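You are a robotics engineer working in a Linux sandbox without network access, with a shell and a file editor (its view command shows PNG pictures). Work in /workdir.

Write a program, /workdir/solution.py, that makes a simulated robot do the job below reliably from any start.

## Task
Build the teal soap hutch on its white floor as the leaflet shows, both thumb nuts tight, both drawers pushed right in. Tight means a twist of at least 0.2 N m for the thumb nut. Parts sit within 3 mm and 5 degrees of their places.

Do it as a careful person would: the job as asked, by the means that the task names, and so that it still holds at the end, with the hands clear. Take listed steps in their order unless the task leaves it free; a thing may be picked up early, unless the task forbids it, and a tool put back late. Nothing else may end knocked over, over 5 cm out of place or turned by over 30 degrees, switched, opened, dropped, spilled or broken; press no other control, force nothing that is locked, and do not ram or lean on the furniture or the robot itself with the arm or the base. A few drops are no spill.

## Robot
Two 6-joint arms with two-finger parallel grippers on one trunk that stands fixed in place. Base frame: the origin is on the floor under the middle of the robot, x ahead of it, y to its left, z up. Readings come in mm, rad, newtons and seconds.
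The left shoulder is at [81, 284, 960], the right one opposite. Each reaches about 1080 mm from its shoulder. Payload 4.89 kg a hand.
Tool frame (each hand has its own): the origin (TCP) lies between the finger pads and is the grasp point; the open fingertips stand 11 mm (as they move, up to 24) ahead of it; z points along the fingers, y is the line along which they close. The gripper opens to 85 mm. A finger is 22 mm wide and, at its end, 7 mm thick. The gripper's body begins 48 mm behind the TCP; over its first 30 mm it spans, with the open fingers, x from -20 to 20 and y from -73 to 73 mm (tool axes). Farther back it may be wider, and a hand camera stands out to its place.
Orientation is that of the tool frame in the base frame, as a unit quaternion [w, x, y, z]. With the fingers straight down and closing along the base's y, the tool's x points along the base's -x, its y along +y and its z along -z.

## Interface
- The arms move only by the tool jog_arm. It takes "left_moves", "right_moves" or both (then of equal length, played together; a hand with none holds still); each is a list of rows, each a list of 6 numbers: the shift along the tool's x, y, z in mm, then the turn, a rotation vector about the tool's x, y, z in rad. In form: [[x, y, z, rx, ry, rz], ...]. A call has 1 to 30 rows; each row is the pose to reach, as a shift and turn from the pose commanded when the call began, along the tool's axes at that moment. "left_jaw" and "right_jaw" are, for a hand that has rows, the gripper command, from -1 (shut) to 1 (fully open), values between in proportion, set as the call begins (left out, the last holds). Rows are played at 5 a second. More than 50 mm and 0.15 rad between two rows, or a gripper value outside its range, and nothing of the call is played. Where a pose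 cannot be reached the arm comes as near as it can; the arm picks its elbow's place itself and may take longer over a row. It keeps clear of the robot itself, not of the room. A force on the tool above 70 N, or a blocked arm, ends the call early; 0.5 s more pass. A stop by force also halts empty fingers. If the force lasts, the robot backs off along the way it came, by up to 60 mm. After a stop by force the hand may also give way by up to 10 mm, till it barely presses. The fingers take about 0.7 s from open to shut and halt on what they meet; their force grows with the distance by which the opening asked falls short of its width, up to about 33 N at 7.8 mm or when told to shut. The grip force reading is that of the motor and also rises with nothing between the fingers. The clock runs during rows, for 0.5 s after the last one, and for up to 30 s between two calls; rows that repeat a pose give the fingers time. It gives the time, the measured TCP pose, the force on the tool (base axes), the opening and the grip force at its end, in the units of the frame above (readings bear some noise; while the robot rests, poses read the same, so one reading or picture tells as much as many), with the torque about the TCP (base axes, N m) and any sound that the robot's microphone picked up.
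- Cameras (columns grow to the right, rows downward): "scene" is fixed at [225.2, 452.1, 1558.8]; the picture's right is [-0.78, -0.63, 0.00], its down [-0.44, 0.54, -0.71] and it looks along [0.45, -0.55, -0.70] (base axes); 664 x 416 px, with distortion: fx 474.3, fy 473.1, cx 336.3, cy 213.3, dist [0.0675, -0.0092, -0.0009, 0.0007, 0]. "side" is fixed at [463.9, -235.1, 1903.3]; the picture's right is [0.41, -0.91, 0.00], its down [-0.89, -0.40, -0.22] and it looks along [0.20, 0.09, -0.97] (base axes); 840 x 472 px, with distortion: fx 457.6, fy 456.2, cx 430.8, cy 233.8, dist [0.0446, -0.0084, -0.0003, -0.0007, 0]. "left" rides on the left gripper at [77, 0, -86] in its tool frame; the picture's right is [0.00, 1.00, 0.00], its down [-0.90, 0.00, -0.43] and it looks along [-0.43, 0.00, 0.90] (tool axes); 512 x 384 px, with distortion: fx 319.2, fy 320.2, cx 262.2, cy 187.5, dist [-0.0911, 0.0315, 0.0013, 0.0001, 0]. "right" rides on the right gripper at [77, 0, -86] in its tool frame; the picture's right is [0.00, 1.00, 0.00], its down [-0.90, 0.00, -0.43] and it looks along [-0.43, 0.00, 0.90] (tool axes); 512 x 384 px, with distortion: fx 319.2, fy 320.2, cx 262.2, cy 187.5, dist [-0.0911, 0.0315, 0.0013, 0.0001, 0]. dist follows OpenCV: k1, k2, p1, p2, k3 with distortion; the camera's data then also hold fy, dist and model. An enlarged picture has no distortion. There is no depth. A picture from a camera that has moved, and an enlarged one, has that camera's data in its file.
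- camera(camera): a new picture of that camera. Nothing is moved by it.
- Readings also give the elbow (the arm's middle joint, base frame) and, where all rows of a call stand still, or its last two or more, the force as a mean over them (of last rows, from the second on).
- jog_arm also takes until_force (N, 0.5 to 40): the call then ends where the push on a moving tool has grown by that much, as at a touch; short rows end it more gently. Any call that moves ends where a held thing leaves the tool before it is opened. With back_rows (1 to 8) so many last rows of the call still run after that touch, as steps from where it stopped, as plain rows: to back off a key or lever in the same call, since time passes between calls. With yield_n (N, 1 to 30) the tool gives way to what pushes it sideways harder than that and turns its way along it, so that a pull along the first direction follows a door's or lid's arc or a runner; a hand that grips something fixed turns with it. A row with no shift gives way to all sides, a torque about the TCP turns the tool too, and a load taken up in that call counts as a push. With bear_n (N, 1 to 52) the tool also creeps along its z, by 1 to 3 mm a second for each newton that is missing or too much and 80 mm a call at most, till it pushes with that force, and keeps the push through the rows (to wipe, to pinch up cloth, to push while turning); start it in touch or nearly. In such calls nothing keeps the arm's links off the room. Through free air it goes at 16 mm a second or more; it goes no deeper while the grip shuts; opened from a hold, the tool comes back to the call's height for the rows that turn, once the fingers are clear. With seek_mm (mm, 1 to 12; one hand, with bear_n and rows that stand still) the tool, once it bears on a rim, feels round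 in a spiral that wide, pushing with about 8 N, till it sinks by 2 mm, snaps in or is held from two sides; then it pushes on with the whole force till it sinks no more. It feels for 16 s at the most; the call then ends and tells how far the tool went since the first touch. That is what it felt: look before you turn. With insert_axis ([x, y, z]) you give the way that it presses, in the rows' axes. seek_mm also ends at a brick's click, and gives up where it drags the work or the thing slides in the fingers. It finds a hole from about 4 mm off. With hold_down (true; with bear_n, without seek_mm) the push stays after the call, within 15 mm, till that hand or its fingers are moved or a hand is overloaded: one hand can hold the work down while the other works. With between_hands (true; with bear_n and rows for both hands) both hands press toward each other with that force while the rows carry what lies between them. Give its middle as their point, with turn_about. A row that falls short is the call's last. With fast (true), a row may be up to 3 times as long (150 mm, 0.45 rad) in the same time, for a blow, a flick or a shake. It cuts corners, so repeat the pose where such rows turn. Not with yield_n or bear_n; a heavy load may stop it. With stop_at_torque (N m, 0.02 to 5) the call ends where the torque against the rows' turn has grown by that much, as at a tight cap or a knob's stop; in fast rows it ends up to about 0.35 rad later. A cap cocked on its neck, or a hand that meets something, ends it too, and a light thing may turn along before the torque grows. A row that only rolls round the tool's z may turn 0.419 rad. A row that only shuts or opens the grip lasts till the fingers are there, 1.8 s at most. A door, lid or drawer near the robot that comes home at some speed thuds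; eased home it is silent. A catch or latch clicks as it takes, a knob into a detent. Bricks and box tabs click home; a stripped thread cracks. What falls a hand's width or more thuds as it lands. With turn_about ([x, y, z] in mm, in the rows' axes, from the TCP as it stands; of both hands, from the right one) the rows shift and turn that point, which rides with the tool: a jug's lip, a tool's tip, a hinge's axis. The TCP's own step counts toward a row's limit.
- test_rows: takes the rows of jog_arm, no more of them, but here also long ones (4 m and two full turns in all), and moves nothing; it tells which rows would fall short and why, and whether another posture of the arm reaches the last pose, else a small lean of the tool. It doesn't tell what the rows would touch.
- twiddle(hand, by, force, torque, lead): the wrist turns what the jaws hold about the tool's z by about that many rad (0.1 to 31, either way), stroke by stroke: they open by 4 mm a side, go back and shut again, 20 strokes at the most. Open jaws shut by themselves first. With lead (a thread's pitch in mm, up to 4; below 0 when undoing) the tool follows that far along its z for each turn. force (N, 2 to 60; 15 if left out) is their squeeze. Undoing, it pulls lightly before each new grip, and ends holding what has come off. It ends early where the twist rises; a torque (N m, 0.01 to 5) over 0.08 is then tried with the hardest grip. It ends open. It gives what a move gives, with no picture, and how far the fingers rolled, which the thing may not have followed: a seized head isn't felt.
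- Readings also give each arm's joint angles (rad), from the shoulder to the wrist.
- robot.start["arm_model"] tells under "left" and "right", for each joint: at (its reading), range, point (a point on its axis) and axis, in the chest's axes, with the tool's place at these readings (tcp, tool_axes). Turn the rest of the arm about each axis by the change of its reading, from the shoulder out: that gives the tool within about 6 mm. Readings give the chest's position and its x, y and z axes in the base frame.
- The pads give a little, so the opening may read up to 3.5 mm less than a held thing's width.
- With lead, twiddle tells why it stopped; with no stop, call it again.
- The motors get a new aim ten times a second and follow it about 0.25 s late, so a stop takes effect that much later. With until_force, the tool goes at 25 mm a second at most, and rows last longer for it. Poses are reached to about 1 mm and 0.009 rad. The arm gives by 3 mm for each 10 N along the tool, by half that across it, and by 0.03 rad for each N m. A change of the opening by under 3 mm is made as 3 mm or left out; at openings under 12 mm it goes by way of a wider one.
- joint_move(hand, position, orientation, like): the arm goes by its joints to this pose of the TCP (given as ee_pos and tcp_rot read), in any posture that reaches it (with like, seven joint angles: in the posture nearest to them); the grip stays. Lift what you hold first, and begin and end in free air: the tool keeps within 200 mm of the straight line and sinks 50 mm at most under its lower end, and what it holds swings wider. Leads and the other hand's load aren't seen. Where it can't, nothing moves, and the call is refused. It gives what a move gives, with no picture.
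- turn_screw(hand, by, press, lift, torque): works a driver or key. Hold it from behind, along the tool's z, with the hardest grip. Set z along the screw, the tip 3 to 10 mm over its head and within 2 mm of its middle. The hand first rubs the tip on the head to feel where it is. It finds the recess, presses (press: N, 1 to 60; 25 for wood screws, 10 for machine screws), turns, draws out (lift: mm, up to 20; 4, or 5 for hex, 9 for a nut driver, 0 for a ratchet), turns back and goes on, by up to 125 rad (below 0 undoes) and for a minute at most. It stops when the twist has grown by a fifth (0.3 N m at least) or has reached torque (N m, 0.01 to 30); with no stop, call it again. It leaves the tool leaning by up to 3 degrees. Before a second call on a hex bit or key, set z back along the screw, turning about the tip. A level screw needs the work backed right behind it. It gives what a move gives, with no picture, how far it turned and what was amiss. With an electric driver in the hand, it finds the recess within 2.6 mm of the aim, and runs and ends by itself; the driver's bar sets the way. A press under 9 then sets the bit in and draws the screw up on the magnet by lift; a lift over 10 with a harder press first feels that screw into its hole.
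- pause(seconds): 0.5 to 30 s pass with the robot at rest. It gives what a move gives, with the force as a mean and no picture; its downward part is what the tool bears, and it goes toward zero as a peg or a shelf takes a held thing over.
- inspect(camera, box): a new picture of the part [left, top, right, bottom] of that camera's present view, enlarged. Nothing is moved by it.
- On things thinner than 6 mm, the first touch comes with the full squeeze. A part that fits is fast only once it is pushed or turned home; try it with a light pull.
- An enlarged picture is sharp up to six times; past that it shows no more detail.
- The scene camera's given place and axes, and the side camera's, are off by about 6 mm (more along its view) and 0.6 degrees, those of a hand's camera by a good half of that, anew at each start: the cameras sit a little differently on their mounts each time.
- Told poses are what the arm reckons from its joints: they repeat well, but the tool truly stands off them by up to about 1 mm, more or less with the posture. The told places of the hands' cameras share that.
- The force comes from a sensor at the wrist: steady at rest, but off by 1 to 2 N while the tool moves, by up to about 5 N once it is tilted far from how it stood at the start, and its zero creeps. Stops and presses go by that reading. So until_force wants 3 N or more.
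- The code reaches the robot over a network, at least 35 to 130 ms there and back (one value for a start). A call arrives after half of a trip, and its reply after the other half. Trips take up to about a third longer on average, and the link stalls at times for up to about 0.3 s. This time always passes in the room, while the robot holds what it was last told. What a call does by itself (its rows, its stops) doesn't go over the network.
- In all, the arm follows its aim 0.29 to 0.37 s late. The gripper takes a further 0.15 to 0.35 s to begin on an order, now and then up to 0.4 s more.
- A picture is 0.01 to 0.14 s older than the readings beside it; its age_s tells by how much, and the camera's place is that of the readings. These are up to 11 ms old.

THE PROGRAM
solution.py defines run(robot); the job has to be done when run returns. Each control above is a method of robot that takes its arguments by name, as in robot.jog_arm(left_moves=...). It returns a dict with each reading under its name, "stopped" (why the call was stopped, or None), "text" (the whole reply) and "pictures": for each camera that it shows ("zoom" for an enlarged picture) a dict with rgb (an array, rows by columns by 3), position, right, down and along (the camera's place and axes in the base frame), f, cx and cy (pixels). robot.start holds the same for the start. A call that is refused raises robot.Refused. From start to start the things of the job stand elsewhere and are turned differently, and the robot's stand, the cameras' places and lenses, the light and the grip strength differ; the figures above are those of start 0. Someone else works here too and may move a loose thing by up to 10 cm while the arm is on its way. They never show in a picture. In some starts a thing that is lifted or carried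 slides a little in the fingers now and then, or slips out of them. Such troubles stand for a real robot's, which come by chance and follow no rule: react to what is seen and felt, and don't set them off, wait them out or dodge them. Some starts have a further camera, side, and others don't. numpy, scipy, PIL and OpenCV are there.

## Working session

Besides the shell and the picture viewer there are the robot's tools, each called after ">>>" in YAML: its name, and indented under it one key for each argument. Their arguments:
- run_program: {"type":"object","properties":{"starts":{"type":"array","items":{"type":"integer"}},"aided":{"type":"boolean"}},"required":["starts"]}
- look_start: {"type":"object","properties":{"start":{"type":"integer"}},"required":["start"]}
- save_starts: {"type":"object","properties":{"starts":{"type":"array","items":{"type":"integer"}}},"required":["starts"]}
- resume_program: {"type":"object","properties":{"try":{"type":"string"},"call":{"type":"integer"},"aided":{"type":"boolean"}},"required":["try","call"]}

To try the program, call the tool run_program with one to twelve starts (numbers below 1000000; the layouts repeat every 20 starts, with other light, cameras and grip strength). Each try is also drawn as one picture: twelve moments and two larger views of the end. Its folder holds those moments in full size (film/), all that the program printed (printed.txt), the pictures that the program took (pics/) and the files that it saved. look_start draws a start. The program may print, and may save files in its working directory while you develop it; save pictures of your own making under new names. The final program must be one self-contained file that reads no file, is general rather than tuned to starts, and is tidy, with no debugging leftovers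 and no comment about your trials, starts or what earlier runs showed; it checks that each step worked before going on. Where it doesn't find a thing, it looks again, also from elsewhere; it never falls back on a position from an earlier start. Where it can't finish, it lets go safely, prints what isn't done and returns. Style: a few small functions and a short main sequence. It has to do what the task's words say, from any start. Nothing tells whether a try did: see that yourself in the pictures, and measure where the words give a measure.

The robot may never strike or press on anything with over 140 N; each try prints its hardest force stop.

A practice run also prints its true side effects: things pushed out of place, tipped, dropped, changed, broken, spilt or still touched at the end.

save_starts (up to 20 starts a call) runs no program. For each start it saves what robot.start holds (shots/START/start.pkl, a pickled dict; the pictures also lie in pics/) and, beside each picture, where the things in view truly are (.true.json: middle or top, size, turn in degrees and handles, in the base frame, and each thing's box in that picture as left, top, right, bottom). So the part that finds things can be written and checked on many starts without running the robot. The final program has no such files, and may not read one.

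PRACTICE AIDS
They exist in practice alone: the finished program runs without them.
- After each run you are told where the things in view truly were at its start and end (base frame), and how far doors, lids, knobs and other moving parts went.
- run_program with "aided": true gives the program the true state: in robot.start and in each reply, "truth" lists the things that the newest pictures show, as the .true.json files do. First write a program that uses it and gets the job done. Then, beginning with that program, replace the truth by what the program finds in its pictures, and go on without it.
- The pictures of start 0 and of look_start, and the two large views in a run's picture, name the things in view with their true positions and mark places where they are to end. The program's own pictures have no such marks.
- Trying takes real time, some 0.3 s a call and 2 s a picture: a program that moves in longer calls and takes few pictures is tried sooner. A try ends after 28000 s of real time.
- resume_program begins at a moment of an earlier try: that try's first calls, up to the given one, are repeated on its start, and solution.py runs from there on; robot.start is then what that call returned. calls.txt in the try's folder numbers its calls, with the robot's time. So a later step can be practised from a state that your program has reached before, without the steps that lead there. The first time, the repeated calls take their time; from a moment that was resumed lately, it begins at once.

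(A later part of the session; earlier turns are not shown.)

View /workdir/tmp/scenes0.png

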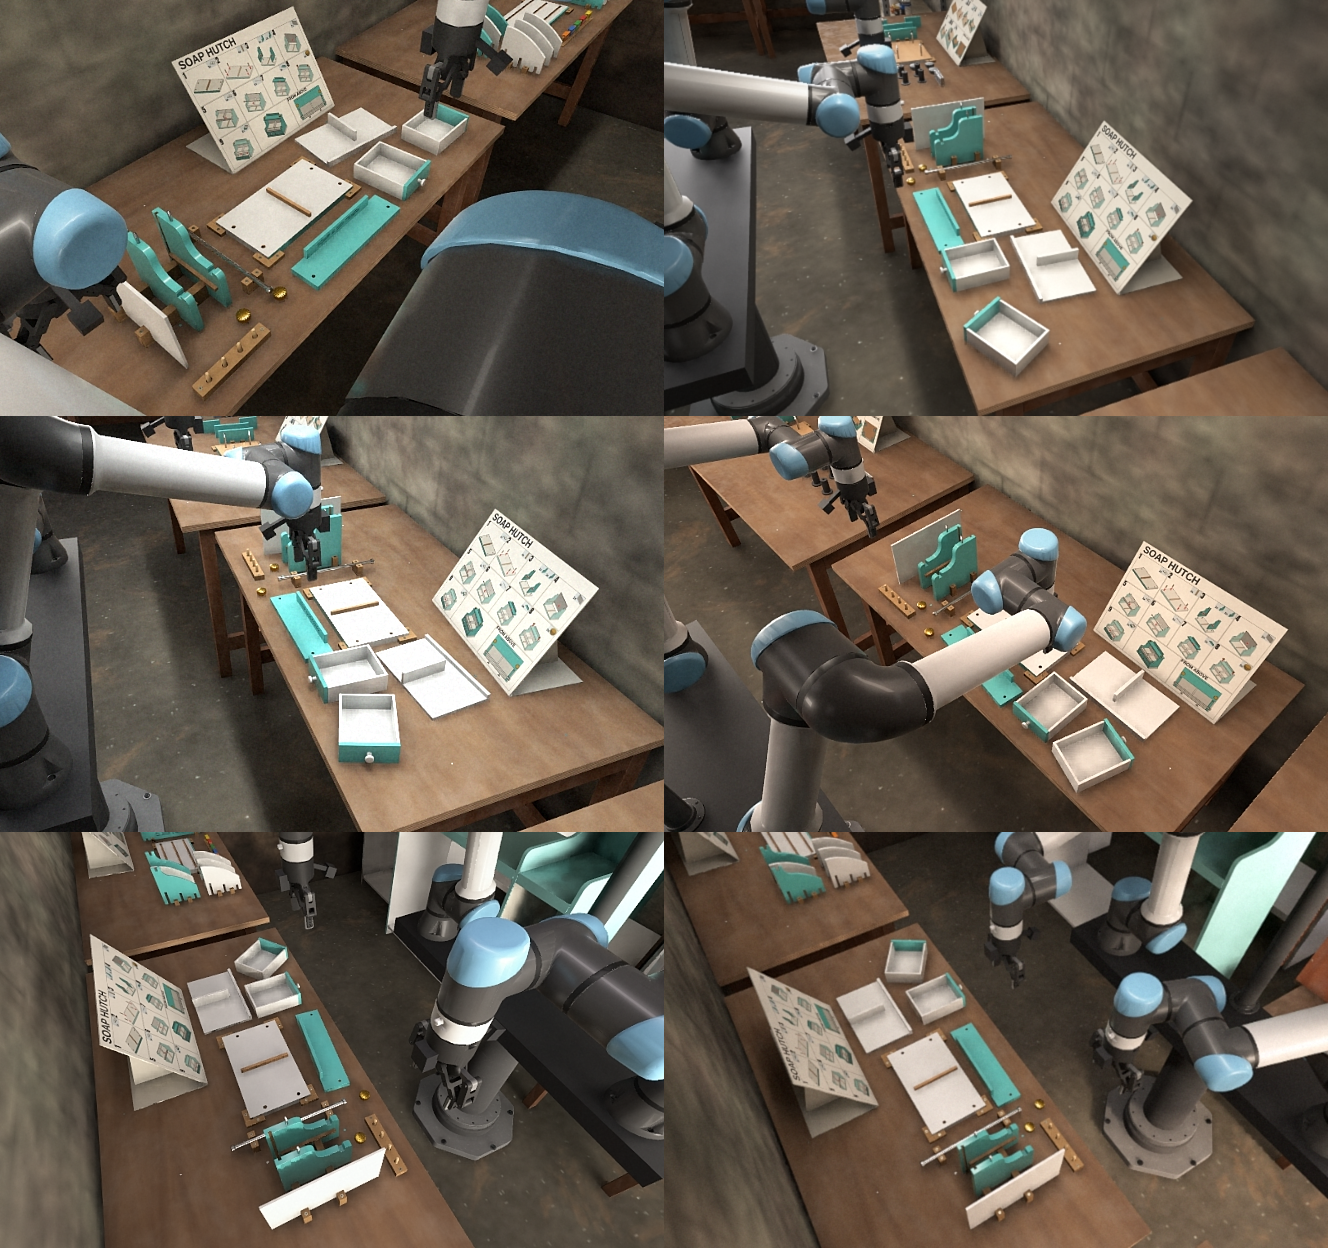

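```bash
cd /workdir; for n in "hutch floor" "back panel" "divided" "gallery" "roof" "left cheek" "right cheek" "thumb" "drawer"; do echo "## $n"; grep "$n" tmp/lay.txt | sed 's/{.*//' | sed -E 's/^ +[a-z ]+//' | awk '{printf "%s%s%s %s | ", $1,$2,$3,$7} END {print ""}'; done; grep -v -E "hutch floor|back panel|divided|gallery|roof|cheek|thumb|drawer|dowel|==" tmp/lay.txt
```

```text
## hutch floor
[850.0,-130.0,755.0] -90.0 | [850.0,-80.0,755.0] -90.0 | [850.0,-80.0,755.0] -90.0 | [850.0,-130.0,755.0] -90.0 | [850.0,-280.0,755.0] -90.0 | [850.0,-80.0,755.0] -90.0 | [850.0,-280.0,755.0] -90.0 | [850.0,-80.0,755.0] -90.0 | [850.0,-130.0,755.0] -90.0 | [850.0,-80.0,755.0] -90.0 | [900.0,-130.0,755.0] -90.0 | [850.0,-280.0,755.0] -90.0 | 
## back panel
[835.0,285.0,826.0] 0.0 | [835.0,285.0,826.0] 0.0 | [835.0,335.0,826.0] 0.0 | [835.0,335.0,826.0] 0.0 | [835.0,285.0,826.0] 0.0 | [835.0,135.0,826.0] 0.0 | [835.0,335.0,826.0] 0.0 | [835.0,135.0,826.0] 0.0 | [835.0,335.0,826.0] 0.0 | [835.0,285.0,826.0] 0.0 | [835.0,335.0,826.0] 0.0 | [835.0,335.0,826.0] 0.0 | [885.0,235.0,826.0] 0.0 | [835.0,285.0,826.0] 0.0 | [835.0,135.0,826.0] 0.0 | [835.0,335.0,826.0] 0.0 | [885.0,335.0,826.0] 0.0 | [885.0,335.0,826.0] 0.0 | [885.0,285.0,826.0] 0.0 | [835.0,135.0,826.0] 0.0 | 
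## divided
[920.0,-451.0,761.0] -101.0 | [910.0,-439.0,761.0] -95.0 | [908.0,-386.0,761.0] 94.0 | [902.0,-423.0,761.0] -90.0 | [904.0,-456.0,761.0] -89.0 | [905.0,-605.0,761.0] -90.0 | [891.0,-376.0,761.0] -91.0 | [911.0,-619.0,761.0] -90.0 | [916.0,-433.0,761.0] -88.0 | [918.0,-485.0,761.0] -93.0 | [902.0,-386.0,761.0] -93.0 | [908.0,-396.0,761.0] -88.0 | [949.0,-495.0,761.0] -89.0 | [903.0,-455.0,761.0] -92.0 | [911.0,-592.0,761.0] -92.0 | [933.0,-451.0,761.0] -80.0 | [1002.0,-438.0,761.0] -89.0 | [969.0,-429.0,761.0] -90.0 | [975.0,-457.0,761.0] 88.0 | [905.0,-605.0,761.0] -90.0 | 
## gallery
[845.0,85.0,769.0] 0.0 | [845.0,85.0,769.0] 0.0 | [845.0,135.0,769.0] 0.0 | [845.0,135.0,769.0] 0.0 | [845.0,85.0,769.0] 0.0 | [845.0,-65.0,769.0] 0.0 | [845.0,135.0,769.0] 0.0 | [845.0,-65.0,769.0] 0.0 | [845.0,135.0,769.0] 0.0 | [845.0,85.0,769.0] 0.0 | [845.0,135.0,769.0] 0.0 | [845.0,135.0,769.0] 0.0 | [895.0,35.0,769.0] 0.0 | [845.0,85.0,769.0] 0.0 | [845.0,-65.0,769.0] 0.0 | [845.0,135.0,769.0] 0.0 | [895.0,135.0,769.0] 0.0 | [895.0,135.0,769.0] 0.0 | [895.0,85.0,769.0] 0.0 | [845.0,-65.0,769.0] 0.0 | 
## roof
[669.0,-140.0,761.0] -91.0 | [670.0,-142.0,761.0] -89.0 | [685.0,-83.0,761.0] -89.0 | [682.0,-87.0,761.0] -96.0 | [674.0,-123.0,761.0] -95.0 | [696.0,-259.0,761.0] -91.0 | [707.0,-94.0,761.0] -90.0 | [679.0,-239.0,761.0] 95.0 | [685.0,-73.0,761.0] -90.0 | [696.0,-134.0,761.0] -88.0 | [664.0,-81.0,761.0] -92.0 | [657.0,-85.0,761.0] -91.0 | [759.0,-180.0,761.0] -89.0 | [660.0,-133.0,761.0] -89.0 | [702.0,-262.0,761.0] -91.0 | [668.0,-95.0,761.0] -87.0 | [731.0,-72.0,761.0] -93.0 | [706.0,-70.0,761.0] -91.0 | [728.0,-143.0,761.0] -102.0 | [677.0,-294.0,761.0] -85.0 | 
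## left cheek
[830.0,216.0,840.0] -90.0 | [830.0,216.0,840.0] -90.0 | [830.0,266.0,840.0] -90.0 | [830.0,266.0,840.0] -90.0 | [830.0,216.0,840.0] -90.0 | [830.0,66.0,840.0] -90.0 | [830.0,266.0,840.0] -90.0 | [830.0,66.0,840.0] -90.0 | [830.0,266.0,840.0] -90.0 | [830.0,216.0,840.0] -90.0 | [830.0,266.0,840.0] -90.0 | [830.0,266.0,840.0] -90.0 | [880.0,166.0,840.0] -90.0 | [830.0,216.0,840.0] -90.0 | [830.0,66.0,840.0] -90.0 | [830.0,266.0,840.0] -90.0 | [880.0,266.0,840.0] -90.0 | [880.0,266.0,840.0] -90.0 | [880.0,216.0,840.0] -90.0 | [830.0,66.0,840.0] -90.0 | 
## right cheek
[830.0,154.0,840.0] -90.0 | [830.0,154.0,840.0] -90.0 | [830.0,204.0,840.0] -90.0 | [830.0,204.0,840.0] -90.0 | [830.0,154.0,840.0] -90.0 | [830.0,4.0,840.0] -90.0 | [830.0,204.0,840.0] -90.0 | [830.0,4.0,840.0] -90.0 | [830.0,204.0,840.0] -90.0 | [830.0,154.0,840.0] -90.0 | [830.0,204.0,840.0] -90.0 | [830.0,204.0,840.0] -90.0 | [880.0,104.0,840.0] -90.0 | [830.0,154.0,840.0] -90.0 | [830.0,4.0,840.0] -90.0 | [830.0,204.0,840.0] -90.0 | [880.0,204.0,840.0] -90.0 | [880.0,204.0,840.0] -90.0 | [880.0,154.0,840.0] -90.0 | [830.0,4.0,840.0] -90.0 | 
## thumb
[684.0,69.0,748.0] -171.0 | [703.0,151.0,748.0] 168.0 | [640.0,78.0,748.0] -66.0 | [696.0,147.0,748.0] 134.0 | [634.0,114.0,748.0] -106.0 | [709.0,238.0,748.0] 13.0 | [646.0,101.0,748.0] -92.0 | [696.0,205.0,748.0] -141.0 | [631.0,82.0,748.0] -122.0 | [699.0,187.0,748.0] 77.0 | [632.0,-55.0,748.0] 66.0 | [696.0,-11.0,748.0] 9.0 | [631.0,70.0,748.0] -77.0 | [638.0,121.0,748.0] 119.0 | [646.0,-47.0,748.0] 47.0 | [710.0,11.0,748.0] 12.0 | [633.0,143.0,748.0] -110.0 | [703.0,216.0,748.0] 178.0 | [646.0,52.0,748.0] 1.0 | [694.0,135.0,748.0] 148.0 | [645.0,128.0,748.0] -64.0 | [708.0,219.0,748.0] 157.0 | [609.0,223.0,748.0] 116.0 | [645.0,156.0,748.0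] 133.0 | [679.0,-73.0,748.0] -81.0 | [756.0,114.0,748.0] 13.0 | [641.0,96.0,748.0] -117.0 | [699.0,136.0,748.0] -69.0 | [631.0,-71.0,748.0] 160.0 | [716.0,65.0,748.0] -179.0 | [622.0,96.0,748.0] -99.0 | [684.0,129.0,748.0] -17.0 | [672.0,120.0,748.0] -77.0 | [753.0,241.0,748.0] -121.0 | [706.0,144.0,748.0] -61.0 | [740.0,270.0,748.0] -136.0 | [738.0,50.0,748.0] 155.0 | [751.0,131.0,748.0] 67.0 | [615.0,-39.0,748.0] 21.0 | [627.0,-101.0,748.0] 21.0 | 
## drawer
[712.0,-386.0,765.0] -87.0 | [730.0,-624.0,765.0] -2.0 | [701.0,-631.0,765.0] -151.0 | [702.0,-388.0,765.0] -91.0 | [690.0,-512.0,765.0] -22.0 | [712.0,-328.0,765.0] -93.0 | [703.0,-494.0,765.0] 73.0 | [711.0,-325.0,765.0] -90.0 | [703.0,-582.0,765.0] -53.0 | [724.0,-388.0,765.0] -89.0 | [699.0,-548.0,765.0] -91.0 | [711.0,-755.0,765.0] -33.0 | [701.0,-510.0,765.0] -175.0 | [711.0,-325.0,765.0] -90.0 | [711.0,-541.0,765.0] -95.0 | [724.0,-765.0,765.0] 177.0 | [701.0,-502.0,765.0] -64.0 | [713.0,-320.0,765.0] -92.0 | [718.0,-584.0,765.0] -144.0 | [720.0,-367.0,765.0] -94.0 | [700.0,-510.0,765.0] -61.0 | [711.0,-323.0,765.0] -94.0 | [681.0,-542.0,765.0] -96.0 | [719.0,-326.0,765.0] -96.0 | [749.0,-607.0,765.0] -83.0 | [751.0,-415.0,765.0] -95.0 | [698.0,-414.0,765.0] -93.0 | [703.0,-599.0,765.0] -154.0 | [715.0,-721.0,765.0] 178.0 | [723.0,-526.0,765.0] -86.0 | [711.0,-325.0,765.0] -90.0 | [720.0,-543.0,765.0] -164.0 | [778.0,-539.0,765.0] 127.0 | [803.0,-336.0,765.0] -79.0 | [763.0,-544.0,765.0] -45.0 | [767.0,-309.0,765.0] -90.0 | [758.0,-385.0,765.0] -85.0 | [771.0,-574.0,765.0] 20.0 | [708.0,-525.0,765.0] -89.0 | [712.0,-734.0,765.0] -176.0 | 
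[(416, 664, 3), (416, 664, 3), (416, 664, 3), (416, 664, 3), (416, 664, 3), (416, 664, 3), (416, 664, 3), (416, 664, 3), (416, 664, 3), (416, 664, 3), (416, 664, 3), (416, 664, 3), (416, 664, 3), (416, 664, 3), (416, 664, 3), (416, 664, 3), (416, 664, 3), (416, 664, 3), (416, 664, 3), (416, 664, 3)]
```

>>> look_start:
  start: 2

```text
t: 0.0
left_ee_pos: [497.0, 259.5, 1087.6]
left_tcp_rot: [0.0, 0.0, 1.0, 0.0]
left_ft_force: [0.0, 0.0, 0.0]
left_ft_torque: [0.0, 0.0, 0.0]
left_opening: 85.2
left_gripper_force: 0.1
left_joint angles: [0.059, -0.101, 0.0, 1.808, 1.707, 1.571, 0.059]
left_elbow: [17.0, 415.9, 1383.0]
right_ee_pos: [664.9, -202.7, 994.4]
right_tcp_rot: [0.0, 0.001, 1.0, 0.0]
right_ft_force: [0.0, 0.0, 0.0]
right_ft_torque: [0.0, 0.0, 0.0]
right_opening: 85.2
right_gripper_force: 0.0
right_joint angles: [0.136, 0.375, 0.0, 1.504, 1.88, 1.571, 0.136]
right_elbow: [212.8, -392.0, 1356.0]
chest position: [0.0, 0.1, 959.9]
chest axes: [[1.0, -0.0004, 0.0], [0.0004, 1.0, 0.0], [0.0, 0.0, 1.0]]
pictures: runs/002_start2/pics/000_scene.png, runs/002_start2/pics/000_right.png, runs/002_start2/pics/000_left.png, runs/002_start2/pics/000_side.png
```

```bash
cd /workdir; cat > solution.py <<'E'
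import numpy as np
from scipy.spatial.transform import Rotation as Rot

def pose(r, h):
    q = r[h + "_tcp_rot"]
    return np.array(r[h + "_ee_pos"], float), Rot.from_quat([q[1], q[2], q[3], q[0]]).as_matrix()

def down(yaw=0.0, pitch=0.0):
    return Rot.from_euler("z", yaw, degrees=True).as_matrix() @ Rot.from_euler("y", -pitch, degrees=True).as_matrix() @ np.diag([-1.0, 1, -1])

class Bot:
    def __init__(s, robot):
        s.robot = robot; s.r = robot.start
    def go(s, h, p, R, **kw):
        p0, R0 = pose(s.r, h)
        d = R0.T @ (np.array(p, float) - p0); w = Rot.from_matrix(R0.T @ R).as_rotvec()
        n = max(1, int(np.ceil(max(np.linalg.norm(d) / 45, np.linalg.norm(w) / 0.14))))
        rows = [list(np.r_[d, w] * (i + 1) / n) for i in range(n)]
        s.r = s.robot.jog_arm(**{h + "_moves": rows}, **kw)
        print(s.r["text"], list(s.r["pictures"]))

def run(robot):
    b = Bot(robot)
    z = robot.inspect(camera="side", box=[480, 10, 715, 195])
    print({k: v for k, v in z.items() if k != "pictures"}, {k: {a: (c.shape if a == "rgb" else c) for a, c in v.items()} for k, v in z["pictures"].items()})
    b.go("right", [900, -340, 1020], down(0, 35))
    robot.camera(camera="right")
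    for box in ([0, 0, 256, 192], [256, 0, 512, 192], [0, 192, 256, 384], [256, 192, 512, 384], [128, 96, 384, 288]):
        robot.inspect(camera="right", box=box)
E
```

```text
(no output)
```

>>> run_program:
  starts: [0]

```text
start 0: the program ran to its end; ended at 3 s after 8 calls; force stops 0; side effects: none; picture: runs/003_start0/film.png
truly, at the start (base frame, mm): hutch dowel middle [650.0, 279.0, 762.0], turned -90.0 degrees; hutch dowel middle [650.0, 243.0, 762.0], turned -90.0 degrees; hutch dowel middle [650.0, 207.0, 762.0], turned -90.0 degrees; hutch dowel middle [650.0, 171.0, 762.0], turned -90.0 degrees; left cheek middle [830.0, 216.0, 840.0], turned -90.0 degrees; right cheek middle [830.0, 154.0, 840.0], turned -90.0 degrees; back panel middle [835.0, 285.0, 826.0], turned 0.0 degrees; divided shelf middle [920.0, -451.0, 761.0], turned -101.0 degrees; token drawer middle [712.0, -386.0, 765.0], turned -87.0 degrees; token drawer middle [730.0, -624.0, 765.0], turned -2.0 degrees; gallery rod middle [845.0, 85.0, 769.0], turned 0.0 degrees; hutch roof middle [669.0, -140.0, 761.0], turned -91.0 degrees; thumb nut middle [684.0, 69.0, 748.0], turned -171.0 degrees; thumb nut middle [703.0, 151.0, 748.0], turned 168.0 degrees
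truly, at the end (base frame, mm): hutch dowel middle [650.0, 279.0, 762.0], turned -90.0 degrees; hutch dowel middle [650.0, 243.0, 762.0], turned -90.0 degrees; hutch dowel middle [650.0, 207.0, 762.0], turned -90.0 degrees; hutch dowel middle [650.0, 171.0, 762.0], turned -90.0 degrees; left cheek middle [830.0, 216.0, 840.0], turned -90.0 degrees; right cheek middle [830.0, 154.0, 840.0], turned -90.0 degrees; back panel middle [835.0, 285.0, 826.0], turned 0.0 degrees; divided shelf middle [920.0, -451.0, 761.0], turned -101.0 degrees; token drawer middle [712.0, -386.0, 765.0], turned -87.0 degrees; token drawer middle [730.0, -624.0, 765.0], turned -2.0 degrees; gallery rod middle [845.0, 85.0, 769.0], turned 0.0 degrees; hutch roof middle [669.0, -140.0, 761.0], turned -91.0 degrees; thumb nut middle [684.0, 69.0, 748.0], turned -171.0 degrees; thumb nut middle [703.0, 151.0, 748.0], turned 168.0 degrees; soap hutch leaflet middle [1140.0, -342.0, 873.0], turned -90.0 degrees; hutch floor middle [850.0, -130.0, 755.0], turned -90.0 degrees
{'stopped': None, 'text': '2.58 times; it has an f, cx and cy of its own', '2.58 times; it has an f, cx and cy of its own': ''} {'zoom': {'position': array([ 463.9, -235.1, 1903.3]), 'right': array([ 0.4145, -0.9101,  0.    ]), 'down': array([-0.8871, -0.4041, -0.223 ]), 'along': array([ 0.2029,  0.0924, -0.9748]), 'f': 1181.5, 'cx': -4.7, 'cy': 573.3, 'age_s': 0.045, 'rgb': (475, 840, 3)}}
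t: 2.3
left_ee_pos: [708.9, 384.4, 1001.0]
left_tcp_rot: [0.0, 0.0, 1.0, 0.0]
left_ft_force: [-0.1, 0.1, 0.1]
left_ft_torque: [-0.03, 0.0, -0.02]
left_opening: 85.1
left_gripper_force: 0.1
left_joint angles: [-0.154, 0.386, 0.0, 1.473, 1.859, 1.571, -0.154]
left_elbow: [219.1, 436.8, 1354.1]
right_ee_pos: [900.2, -339.5, 1020.0]
right_tcp_rot: [0.3, 0.0, 0.954, 0.0]
right_ft_force: [-0.3, -0.1, 0.1]
right_ft_torque: [0.05, 0.01, 0.07]
right_opening: 85.1
right_gripper_force: 0.0
right_joint angles: [-0.077, 0.621, 0.0, 1.328, 2.555, 1.527, -0.063]
right_elbow: [307.0, -432.1, 1306.0]
right joints allow a turn about the tool's z of: [2.967, -2.967]
chest position: [-0.2, -0.1, 960.1]
chest axes: [[1.0, 0.0001, 0.0001], [-0.0001, 1.0, -0.0001], [-0.0001, 0.0001, 1.0]] []
```

```bash
cd /workdir; ls -R runs/003_start0 | head -60; cat runs/003_start0/calls.txt
```

```text
runs/003_start0:
calls.txt
film
film.png
pics
printed.txt
solution.py

runs/003_start0/film:
00_0s.png
01_0s.png
02_0s.png
03_0s.png
04_0s.png
05_0s.png
06_3s.png
07_3s.png
08_3s.png
09_3s.png
10_3s.png
11_3s.png

runs/003_start0/pics:
000_left.json
000_left.png
000_right.json
000_right.png
000_scene.json
000_scene.png
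000_side.json
000_side.png
001_zoom.json
001_zoom.png
003_right.json
003_right.png
004_zoom.json
004_zoom.png
005_zoom.json
005_zoom.png
006_zoom.json
006_zoom.png
007_zoom.json
007_zoom.png
008_zoom.json
008_zoom.png
1 0.1 s inspect
2 2.3 s jog_arm
3 2.4 s camera
4 2.4 s inspect
5 2.5 s inspect
6 2.5 s inspect
7 2.6 s inspect
8 2.6 s inspect
```

View /workdir/runs/003_start0/pics/001_zoom.png

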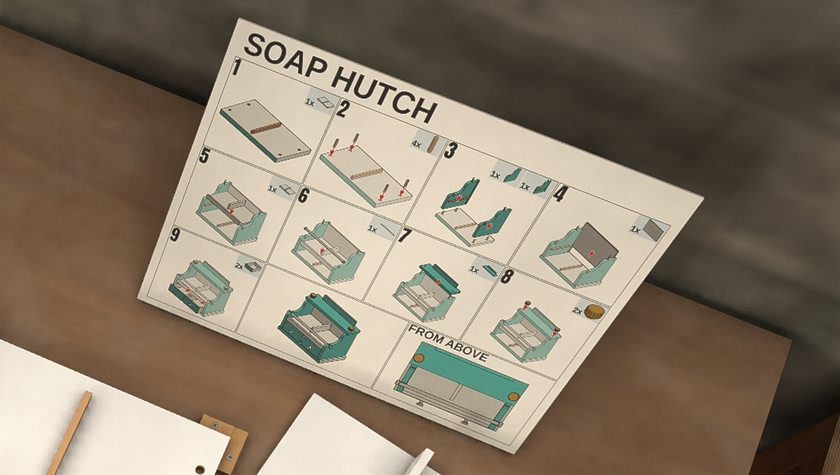

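View /workdir/runs/003_start0/pics/003_right.png

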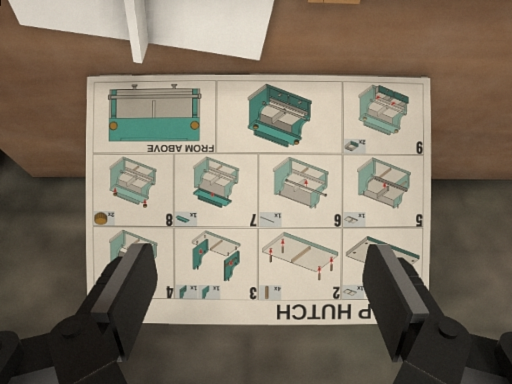

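```bash
cd /workdir; python3 - <<'E'
s=open('solution.py').read()
s=s[:s.index('def run')]
s=s.replace('        print(s.r["text"], list(s.r["pictures"]))\n','        print(h, s.r[h+"_ee_pos"], s.r["stopped"])\n')
s+='''
def run(robot):
    import cv2
    b = Bot(robot)
    b.go("right", [900, -340, 1020], down(0, 35))
    ims=[]
    def z(x,y):
        im=robot.inspect(camera="right", box=[x-48,y-38,x+48,y+38])["pictures"]["zoom"]["rgb"]
        ims.append(im[::-1,::-1,::-1])
    for x,y in [(384,190),(300,190),(216,190),(133,190),(384,118),(280,118),(154,118)]: z(x,y)
    b.go("right", [930, -340, 1075], down(0, 40))
    robot.camera(camera="right")
    for i,im in enumerate(ims): cv2.imwrite(f"leaf{i}.png",im)
    for bx in ([256,100,436,235],[90,100,270,235]):
        robot.inspect(camera="right", box=bx)
'''
open('solution.py','w').write(s)
E
```

```text
(no output)
```

>>> run_program:
  starts: [0]

```text
start 0: the program ran to its end; ended at 4 s after 12 calls; force stops 0; side effects: none; picture: runs/004_start0/film.png
truly, at the start (base frame, mm): hutch dowel middle [650.0, 279.0, 762.0], turned -90.0 degrees; hutch dowel middle [650.0, 243.0, 762.0], turned -90.0 degrees; hutch dowel middle [650.0, 207.0, 762.0], turned -90.0 degrees; hutch dowel middle [650.0, 171.0, 762.0], turned -90.0 degrees; left cheek middle [830.0, 216.0, 840.0], turned -90.0 degrees; right cheek middle [830.0, 154.0, 840.0], turned -90.0 degrees; back panel middle [835.0, 285.0, 826.0], turned 0.0 degrees; divided shelf middle [920.0, -451.0, 761.0], turned -101.0 degrees; token drawer middle [712.0, -386.0, 765.0], turned -87.0 degrees; token drawer middle [730.0, -624.0, 765.0], turned -2.0 degrees; gallery rod middle [845.0, 85.0, 769.0], turned 0.0 degrees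; hutch roof middle [669.0, -140.0, 761.0], turned -91.0 degrees; thumb nut middle [684.0, 69.0, 748.0], turned -171.0 degrees; thumb nut middle [703.0, 151.0, 748.0], turned 168.0 degrees
truly, at the end (base frame, mm): hutch dowel middle [650.0, 279.0, 762.0], turned -90.0 degrees; hutch dowel middle [650.0, 243.0, 762.0], turned -90.0 degrees; hutch dowel middle [650.0, 207.0, 762.0], turned -90.0 degrees; hutch dowel middle [650.0, 171.0, 762.0], turned -90.0 degrees; left cheek middle [830.0, 216.0, 840.0], turned -90.0 degrees; right cheek middle [830.0, 154.0, 840.0], turned -90.0 degrees; back panel middle [835.0, 285.0, 826.0], turned 0.0 degrees; divided shelf middle [920.0, -451.0, 761.0], turned -101.0 degrees; token drawer middle [712.0, -386.0, 765.0], turned -87.0 degrees; token drawer middle [730.0, -624.0, 765.0], turned -2.0 degrees; gallery rod middle [845.0, 85.0, 769.0], turned 0.0 degrees; hutch roof middle [669.0, -140.0, 761.0], turned -91.0 degrees; thumb nut middle [684.0, 69.0, 748.0], turned -171.0 degrees; thumb nut middle [703.0, 151.0, 748.0], turned 168.0 degrees; soap hutch leaflet middle [1140.0, -342.0, 873.0], turned -90.0 degrees; hutch floor middle [850.0, -130.0, 755.0], turned -90.0 degrees
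right [900.0, -339.7, 1019.0] None
right [929.4, -339.5, 1075.4] None
```

```bash
cd /workdir/runs/004_start0; ls . pics; python3 -c "
import cv2,numpy as np
a=[cv2.imread(f'leaf{i}.png') for i in range(7)]
print(a[0].shape)
b=[cv2.imread(f'pics/0{i}_zoom.png')[::-1,::-1] for i in (11,12)]
cv2.imwrite('/workdir/tmp/l1.png',np.vstack([np.hstack(a[:3]),np.hstack(a[3:6])]))
cv2.imwrite('/workdir/tmp/l2.png',np.hstack([a[6]]+b))
"
```

```text
.:
calls.txt
film
film.png
leaf0.png
leaf1.png
leaf2.png
leaf3.png
leaf4.png
leaf5.png
leaf6.png
pics
printed.txt
solution.py

pics:
000_left.json
000_left.png
000_right.json
000_right.png
000_scene.json
000_scene.png
000_side.json
000_side.png
002_zoom.json
002_zoom.png
003_zoom.json
003_zoom.png
004_zoom.json
004_zoom.png
005_zoom.json
005_zoom.png
006_zoom.json
006_zoom.png
007_zoom.json
007_zoom.png
008_zoom.json
008_zoom.png
010_right.json
010_right.png
011_zoom.json
011_zoom.png
012_zoom.json
012_zoom.png
(384, 512, 3)
```

View /workdir/tmp/l1.png

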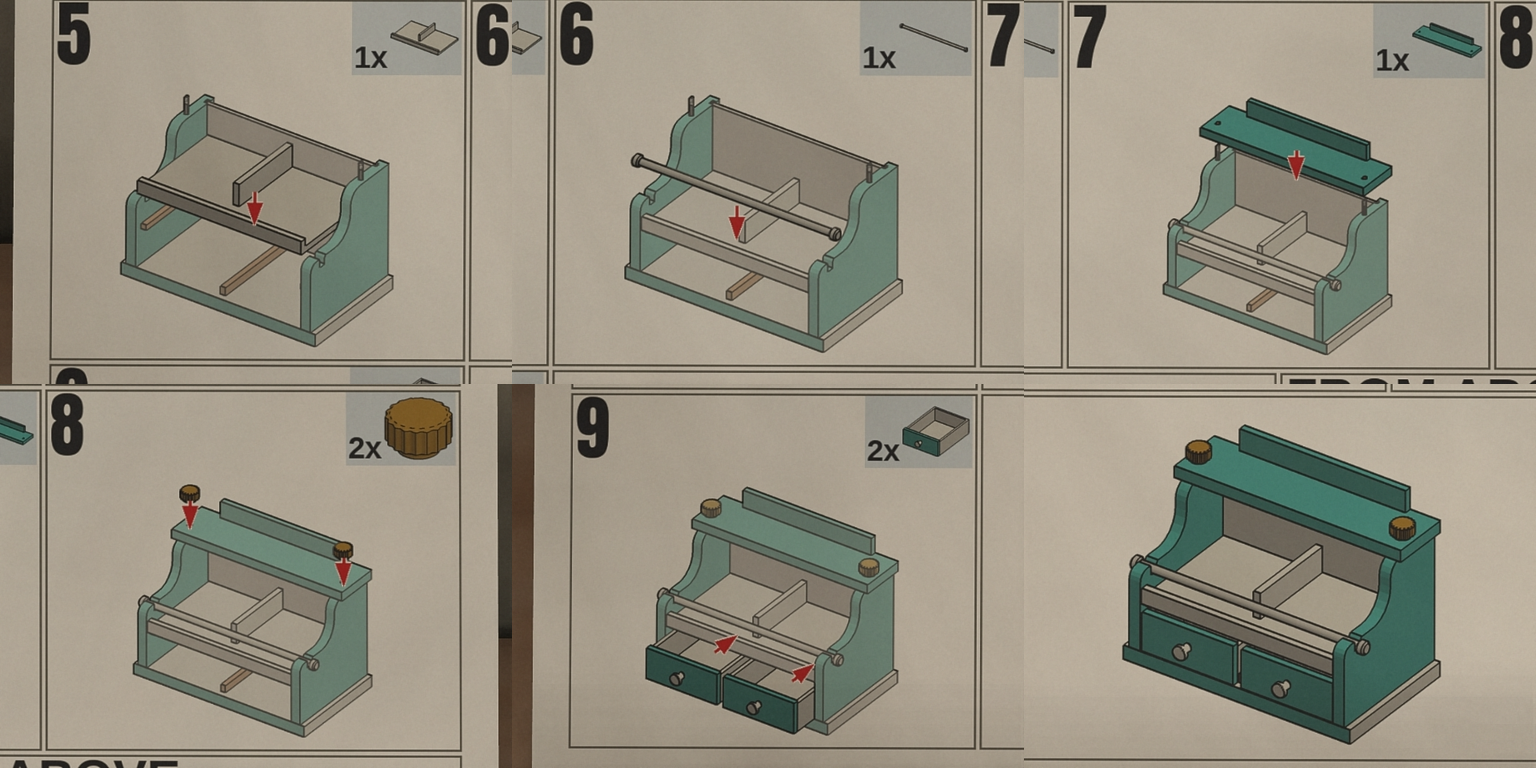

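View /workdir/tmp/l2.png

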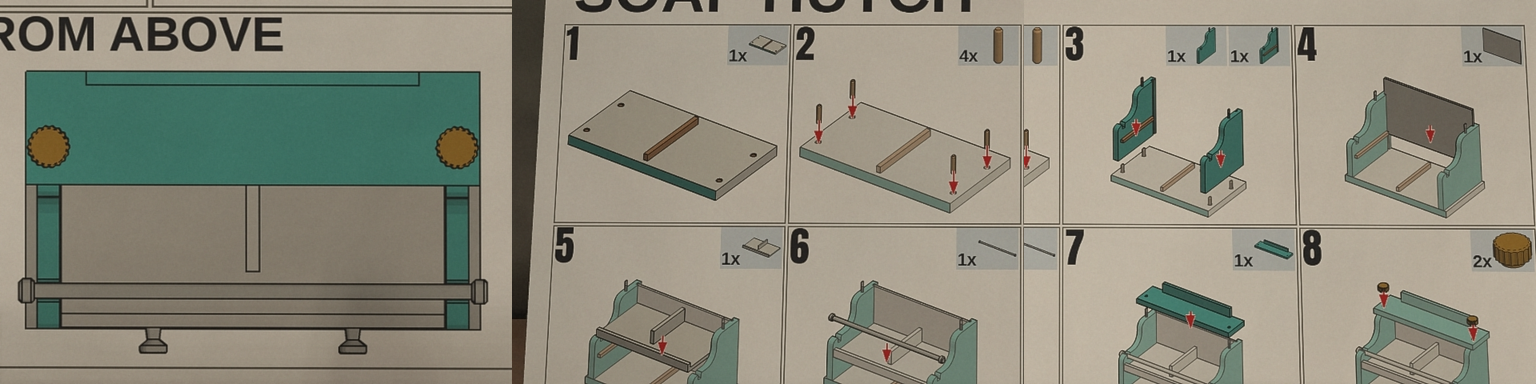

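```bash
cd /workdir; cat > tmp/base.py <<'E'
import numpy as np, cv2
from scipy.spatial.transform import Rotation as Rot

def pose(r, h):
    q = r[h + "_tcp_rot"]
    return np.array(r[h + "_ee_pos"], float), Rot.from_quat([q[1], q[2], q[3], q[0]]).as_matrix()

def down(yaw=0.0, pitch=0.0):
    return Rot.from_euler("z", yaw, degrees=True).as_matrix() @ Rot.from_euler("y", -pitch, degrees=True).as_matrix() @ np.diag([-1.0, 1, -1])

class Bot:
    def __init__(s, robot):
        s.robot = robot; s.r = robot.start
    def go(s, h, p, R, **kw):
        p0, R0 = pose(s.r, h)
        d = R0.T @ (np.array(p, float) - p0); w = Rot.from_matrix(R0.T @ R).as_rotvec()
        n = max(1, int(np.ceil(max(np.linalg.norm(d) / 45, np.linalg.norm(w) / 0.14))))
        rows = [list(np.r_[d, w] * (i + 1) / n) for i in range(n)]
        rows += rows[-1:]
        s.r = s.robot.jog_arm(**{h + "_moves": rows}, **kw)
        print(h, np.round(p,1), s.r[h+"_ee_pos"], s.r["stopped"])
    def view(s, h, target, dist, yaw, pitch, zooms=()):
        R = down(yaw, pitch - 25.5)
        cam = np.array(target, float) - dist * (R @ [-0.431, 0, 0.902])
        p = cam - R @ [77, 0, -86]
        p0, R0 = pose(s.r, h)
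        if np.linalg.norm((p - p0)[:2]) > 30:
            z = max(1020, p[2], p0[2])
            s.go(h, [p0[0], p0[1], z], R0); s.go(h, [p[0], p[1], z], R)
        s.go(h, p, R)
        s.robot.camera(camera=h)
        for z in zooms: s.robot.inspect(camera=h, box=[int(v) for v in (256-256/z,188-192/z,256+256/z,188+192/z)])
E
cat tmp/base.py > solution.py; cat >> solution.py <<'E'
def run(robot):
    b = Bot(robot)
    b.view("right", [850,-130,760], 330, 0, 25, [1.4])
    b.view("right", [800,-130,760], 330, 0, 55, [1.4])
    b.view("right", [780,-265,760], 230, 40, 55, [2.5])
    b.view("right", [920,-451,760], 330, 0, 45, [1.4])
    b.view("right", [712,-386,760], 280, 0, 50, [1.6])
    b.view("right", [730,-624,760], 280, 0, 50, [1.6])
    b.view("right", [830,154,840], 330, 70, 55, [1.4])
    b.go("right", [600,-400,1050], down())
    b.view("left", [830,200,840], 330, 0, 65, [1.4])
    b.view("left", [830,200,860], 300, 0, 25, [1.4])
    b.view("left", [700,110,760], 230, -20, 45, [2.5])
    b.view("left", [650,225,760], 230, 0, 55, [2])
    b.view("left", [835,260,840], 360, -60, 50, [1.4])
E
```

```text
(no output)
```

>>> run_program:
  starts: [0]

```text
start 0: the program ran to its end; ended at 65 s after 61 calls; force stops 0; side effects: none; picture: runs/005_start0/film.png
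truly, at the start (base frame, mm): hutch dowel middle [650.0, 279.0, 762.0], turned -90.0 degrees; hutch dowel middle [650.0, 243.0, 762.0], turned -90.0 degrees; hutch dowel middle [650.0, 207.0, 762.0], turned -90.0 degrees; hutch dowel middle [650.0, 171.0, 762.0], turned -90.0 degrees; left cheek middle [830.0, 216.0, 840.0], turned -90.0 degrees; right cheek middle [830.0, 154.0, 840.0], turned -90.0 degrees; back panel middle [835.0, 285.0, 826.0], turned 0.0 degrees; divided shelf middle [920.0, -451.0, 761.0], turned -101.0 degrees; token drawer middle [712.0, -386.0, 765.0], turned -87.0 degrees; token drawer middle [730.0, -624.0, 765.0], turned -2.0 degrees; gallery rod middle [845.0, 85.0, 769.0], turned 0.0 degrees; hutch roof middle [669.0, -140.0, 761.0], turned -91.0 degrees; thumb nut middle [684.0, 69.0, 748.0], turned -171.0 degrees; thumb nut middle [703.0, 151.0, 748.0], turned 168.0 degrees
truly, at the end (base frame, mm): hutch dowel middle [650.0, 279.0, 762.0], turned -90.0 degrees; hutch dowel middle [650.0, 243.0, 762.0], turned -90.0 degrees; hutch dowel middle [650.0, 207.0, 762.0], turned -90.0 degrees; hutch dowel middle [650.0, 171.0, 762.0], turned -90.0 degrees; left cheek middle [830.0, 216.0, 840.0], turned -90.0 degrees; right cheek middle [830.0, 154.0, 840.0], turned -90.0 degrees; back panel middle [835.0, 285.0, 826.0], turned 0.0 degrees; divided shelf middle [920.0, -451.0, 761.0], turned -101.0 degrees; token drawer middle [712.0, -386.0, 765.0], turned -87.0 degrees; token drawer middle [730.0, -624.0, 765.0], turned -2.0 degrees; gallery rod middle [845.0, 85.0, 769.0], turned 0.0 degrees; hutch roof middle [669.0, -140.0, 761.0], turned -91.0 degrees; thumb nut middle [684.0, 69.0, 748.0], turned -171.0 degrees; thumb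 nut middle [703.0, 151.0, 748.0], turned 168.0 degrees
right [ 560.8 -268.5 1080.8] [560.9, -268.3, 1080.8] None
right [ 786.6 -130.  1080.8] [786.4, -129.7, 1080.0] None
right [ 786.6 -130.   972.2] [786.9, -129.8, 972.7] None
right [ 786.9 -129.8 1020. ] [786.6, -129.9, 1020.2] None
right [ 639. -130. 1020.] [640.0, -130.7, 1020.4] None
right [ 639.  -130.   912.1] [638.4, -130.2, 912.1] None
right [ 638.4 -130.2 1020. ] [638.5, -130.1, 1019.9] None
right [ 719.4 -315.8 1020. ] [718.3, -316.5, 1020.4] None
right [ 719.4 -315.8  854.8] [719.5, -315.6, 855.3] None
right [ 719.5 -315.6 1020. ] [719.4, -314.7, 1020.0] None
right [ 787.9 -451.  1020. ] [788.5, -450.9, 1020.2] None
right [ 787.9 -451.   937.7] [787.6, -451.8, 937.3] None
right [ 787.6 -451.8 1020. ] [787.7, -451.2, 1020.2] None
right [ 603.2 -386.  1020. ] [602.9, -386.1, 1019.8] None
right [ 603.2 -386.   893.4] [603.3, -386.3, 893.2] None
right [ 603.3 -386.3 1020. ] [603.0, -385.3, 1020.3] None
right [ 621.2 -624.  1020. ] [620.7, -624.1, 1020.7] None
right [ 621.2 -624.   893.4] [622.0, -624.0, 893.2] None
right [ 622. -624. 1020.] [622.0, -624.1, 1020.3] None
right [ 774.9    2.7 1020. ] [775.2, 1.2, 1020.1] None
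right [774.9   2.7 992.1] [775.1, 4.1, 992.6] None
right [ 600 -400 1050] [598.6, -400.0, 1048.9] None
left [ 709.   384.1 1020. ] [708.6, 384.2, 1020.5] None
left [ 645.  200. 1020.] [644.4, 200.5, 1019.6] None
left [645.  200.  961.8] [645.6, 199.9, 961.7] None
left [ 645.6  199.9 1045. ] [645.8, 200.0, 1045.4] None
left [ 779.3  200.  1045. ] [779.8, 200.7, 1044.6] None
left [ 779.3  200.  1045. ] [778.9, 199.8, 1044.7] None
left [ 778.9  199.8 1044.7] [778.9, 199.8, 1044.7] None
left [ 642.3  131.  1044.7] [642.1, 131.0, 1045.1] None
left [642.3 131.  867.1] [641.9, 131.1, 866.7] None
left [ 641.9  131.1 1020. ] [642.1, 131.5, 1020.4] None
left [ 570.9  225.  1020. ] [571.1, 225.1, 1019.5] None
left [570.9 225.  854.8] [571.3, 225.3, 855.1] None
left [ 571.3  225.3 1024.8] [571.2, 225.6, 1024.3] None
left [ 749.9  407.3 1024.8] [750.7, 406.2, 1025.2] None
left [ 749.9  407.3 1024.8] [750.2, 407.2, 1025.2] None
```

```bash
cd /workdir/runs/005_start0; ls pics | grep png | tr '\n' ' '; cat > /workdir/tmp/mont.py <<'E'
import sys,cv2,numpy as np
# mont.py out cols [r] files...
out,cols=sys.argv[1],int(sys.argv[2]); fs=sys.argv[3:]
rot=False
if fs[0]=='r': rot=True; fs=fs[1:]
a=[]
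for f in fs:
    im=cv2.imread(f)
    if im.shape[:2]!=(384,512): im=cv2.resize(im,(512,384))
    if rot: im=im[::-1,::-1].copy()
    cv2.putText(im,f.split('/')[-1][:-4],(4,14),0,0.45,(0,255,255),1); a.append(im)
while len(a)%cols: a.append(a[0]*0)
cv2.imwrite(out,np.vstack([np.hstack(a[i:i+cols]) for i in range(0,len(a),cols)]))
E
z=($(ls pics/*zoom.png)); python3 /workdir/tmp/mont.py /workdir/tmp/m1.png 3 r ${z[@]:0:6};  python3 /workdir/tmp/mont.py /workdir/tmp/m2.png 3 r ${z[@]:6:6}
```

```text
000_left.png 000_right.png 000_scene.png 000_side.png 004_right.png 005_zoom.png 010_right.png 011_zoom.png 016_right.png 017_zoom.png 022_right.png 023_zoom.png 028_right.png 029_zoom.png 034_right.png 035_zoom.png 040_right.png 041_zoom.png 047_left.png 048_zoom.png 053_left.png 054_zoom.png 059_left.png 060_zoom.png 065_left.png 066_zoom.png 071_left.png 072_zoom.png 
```

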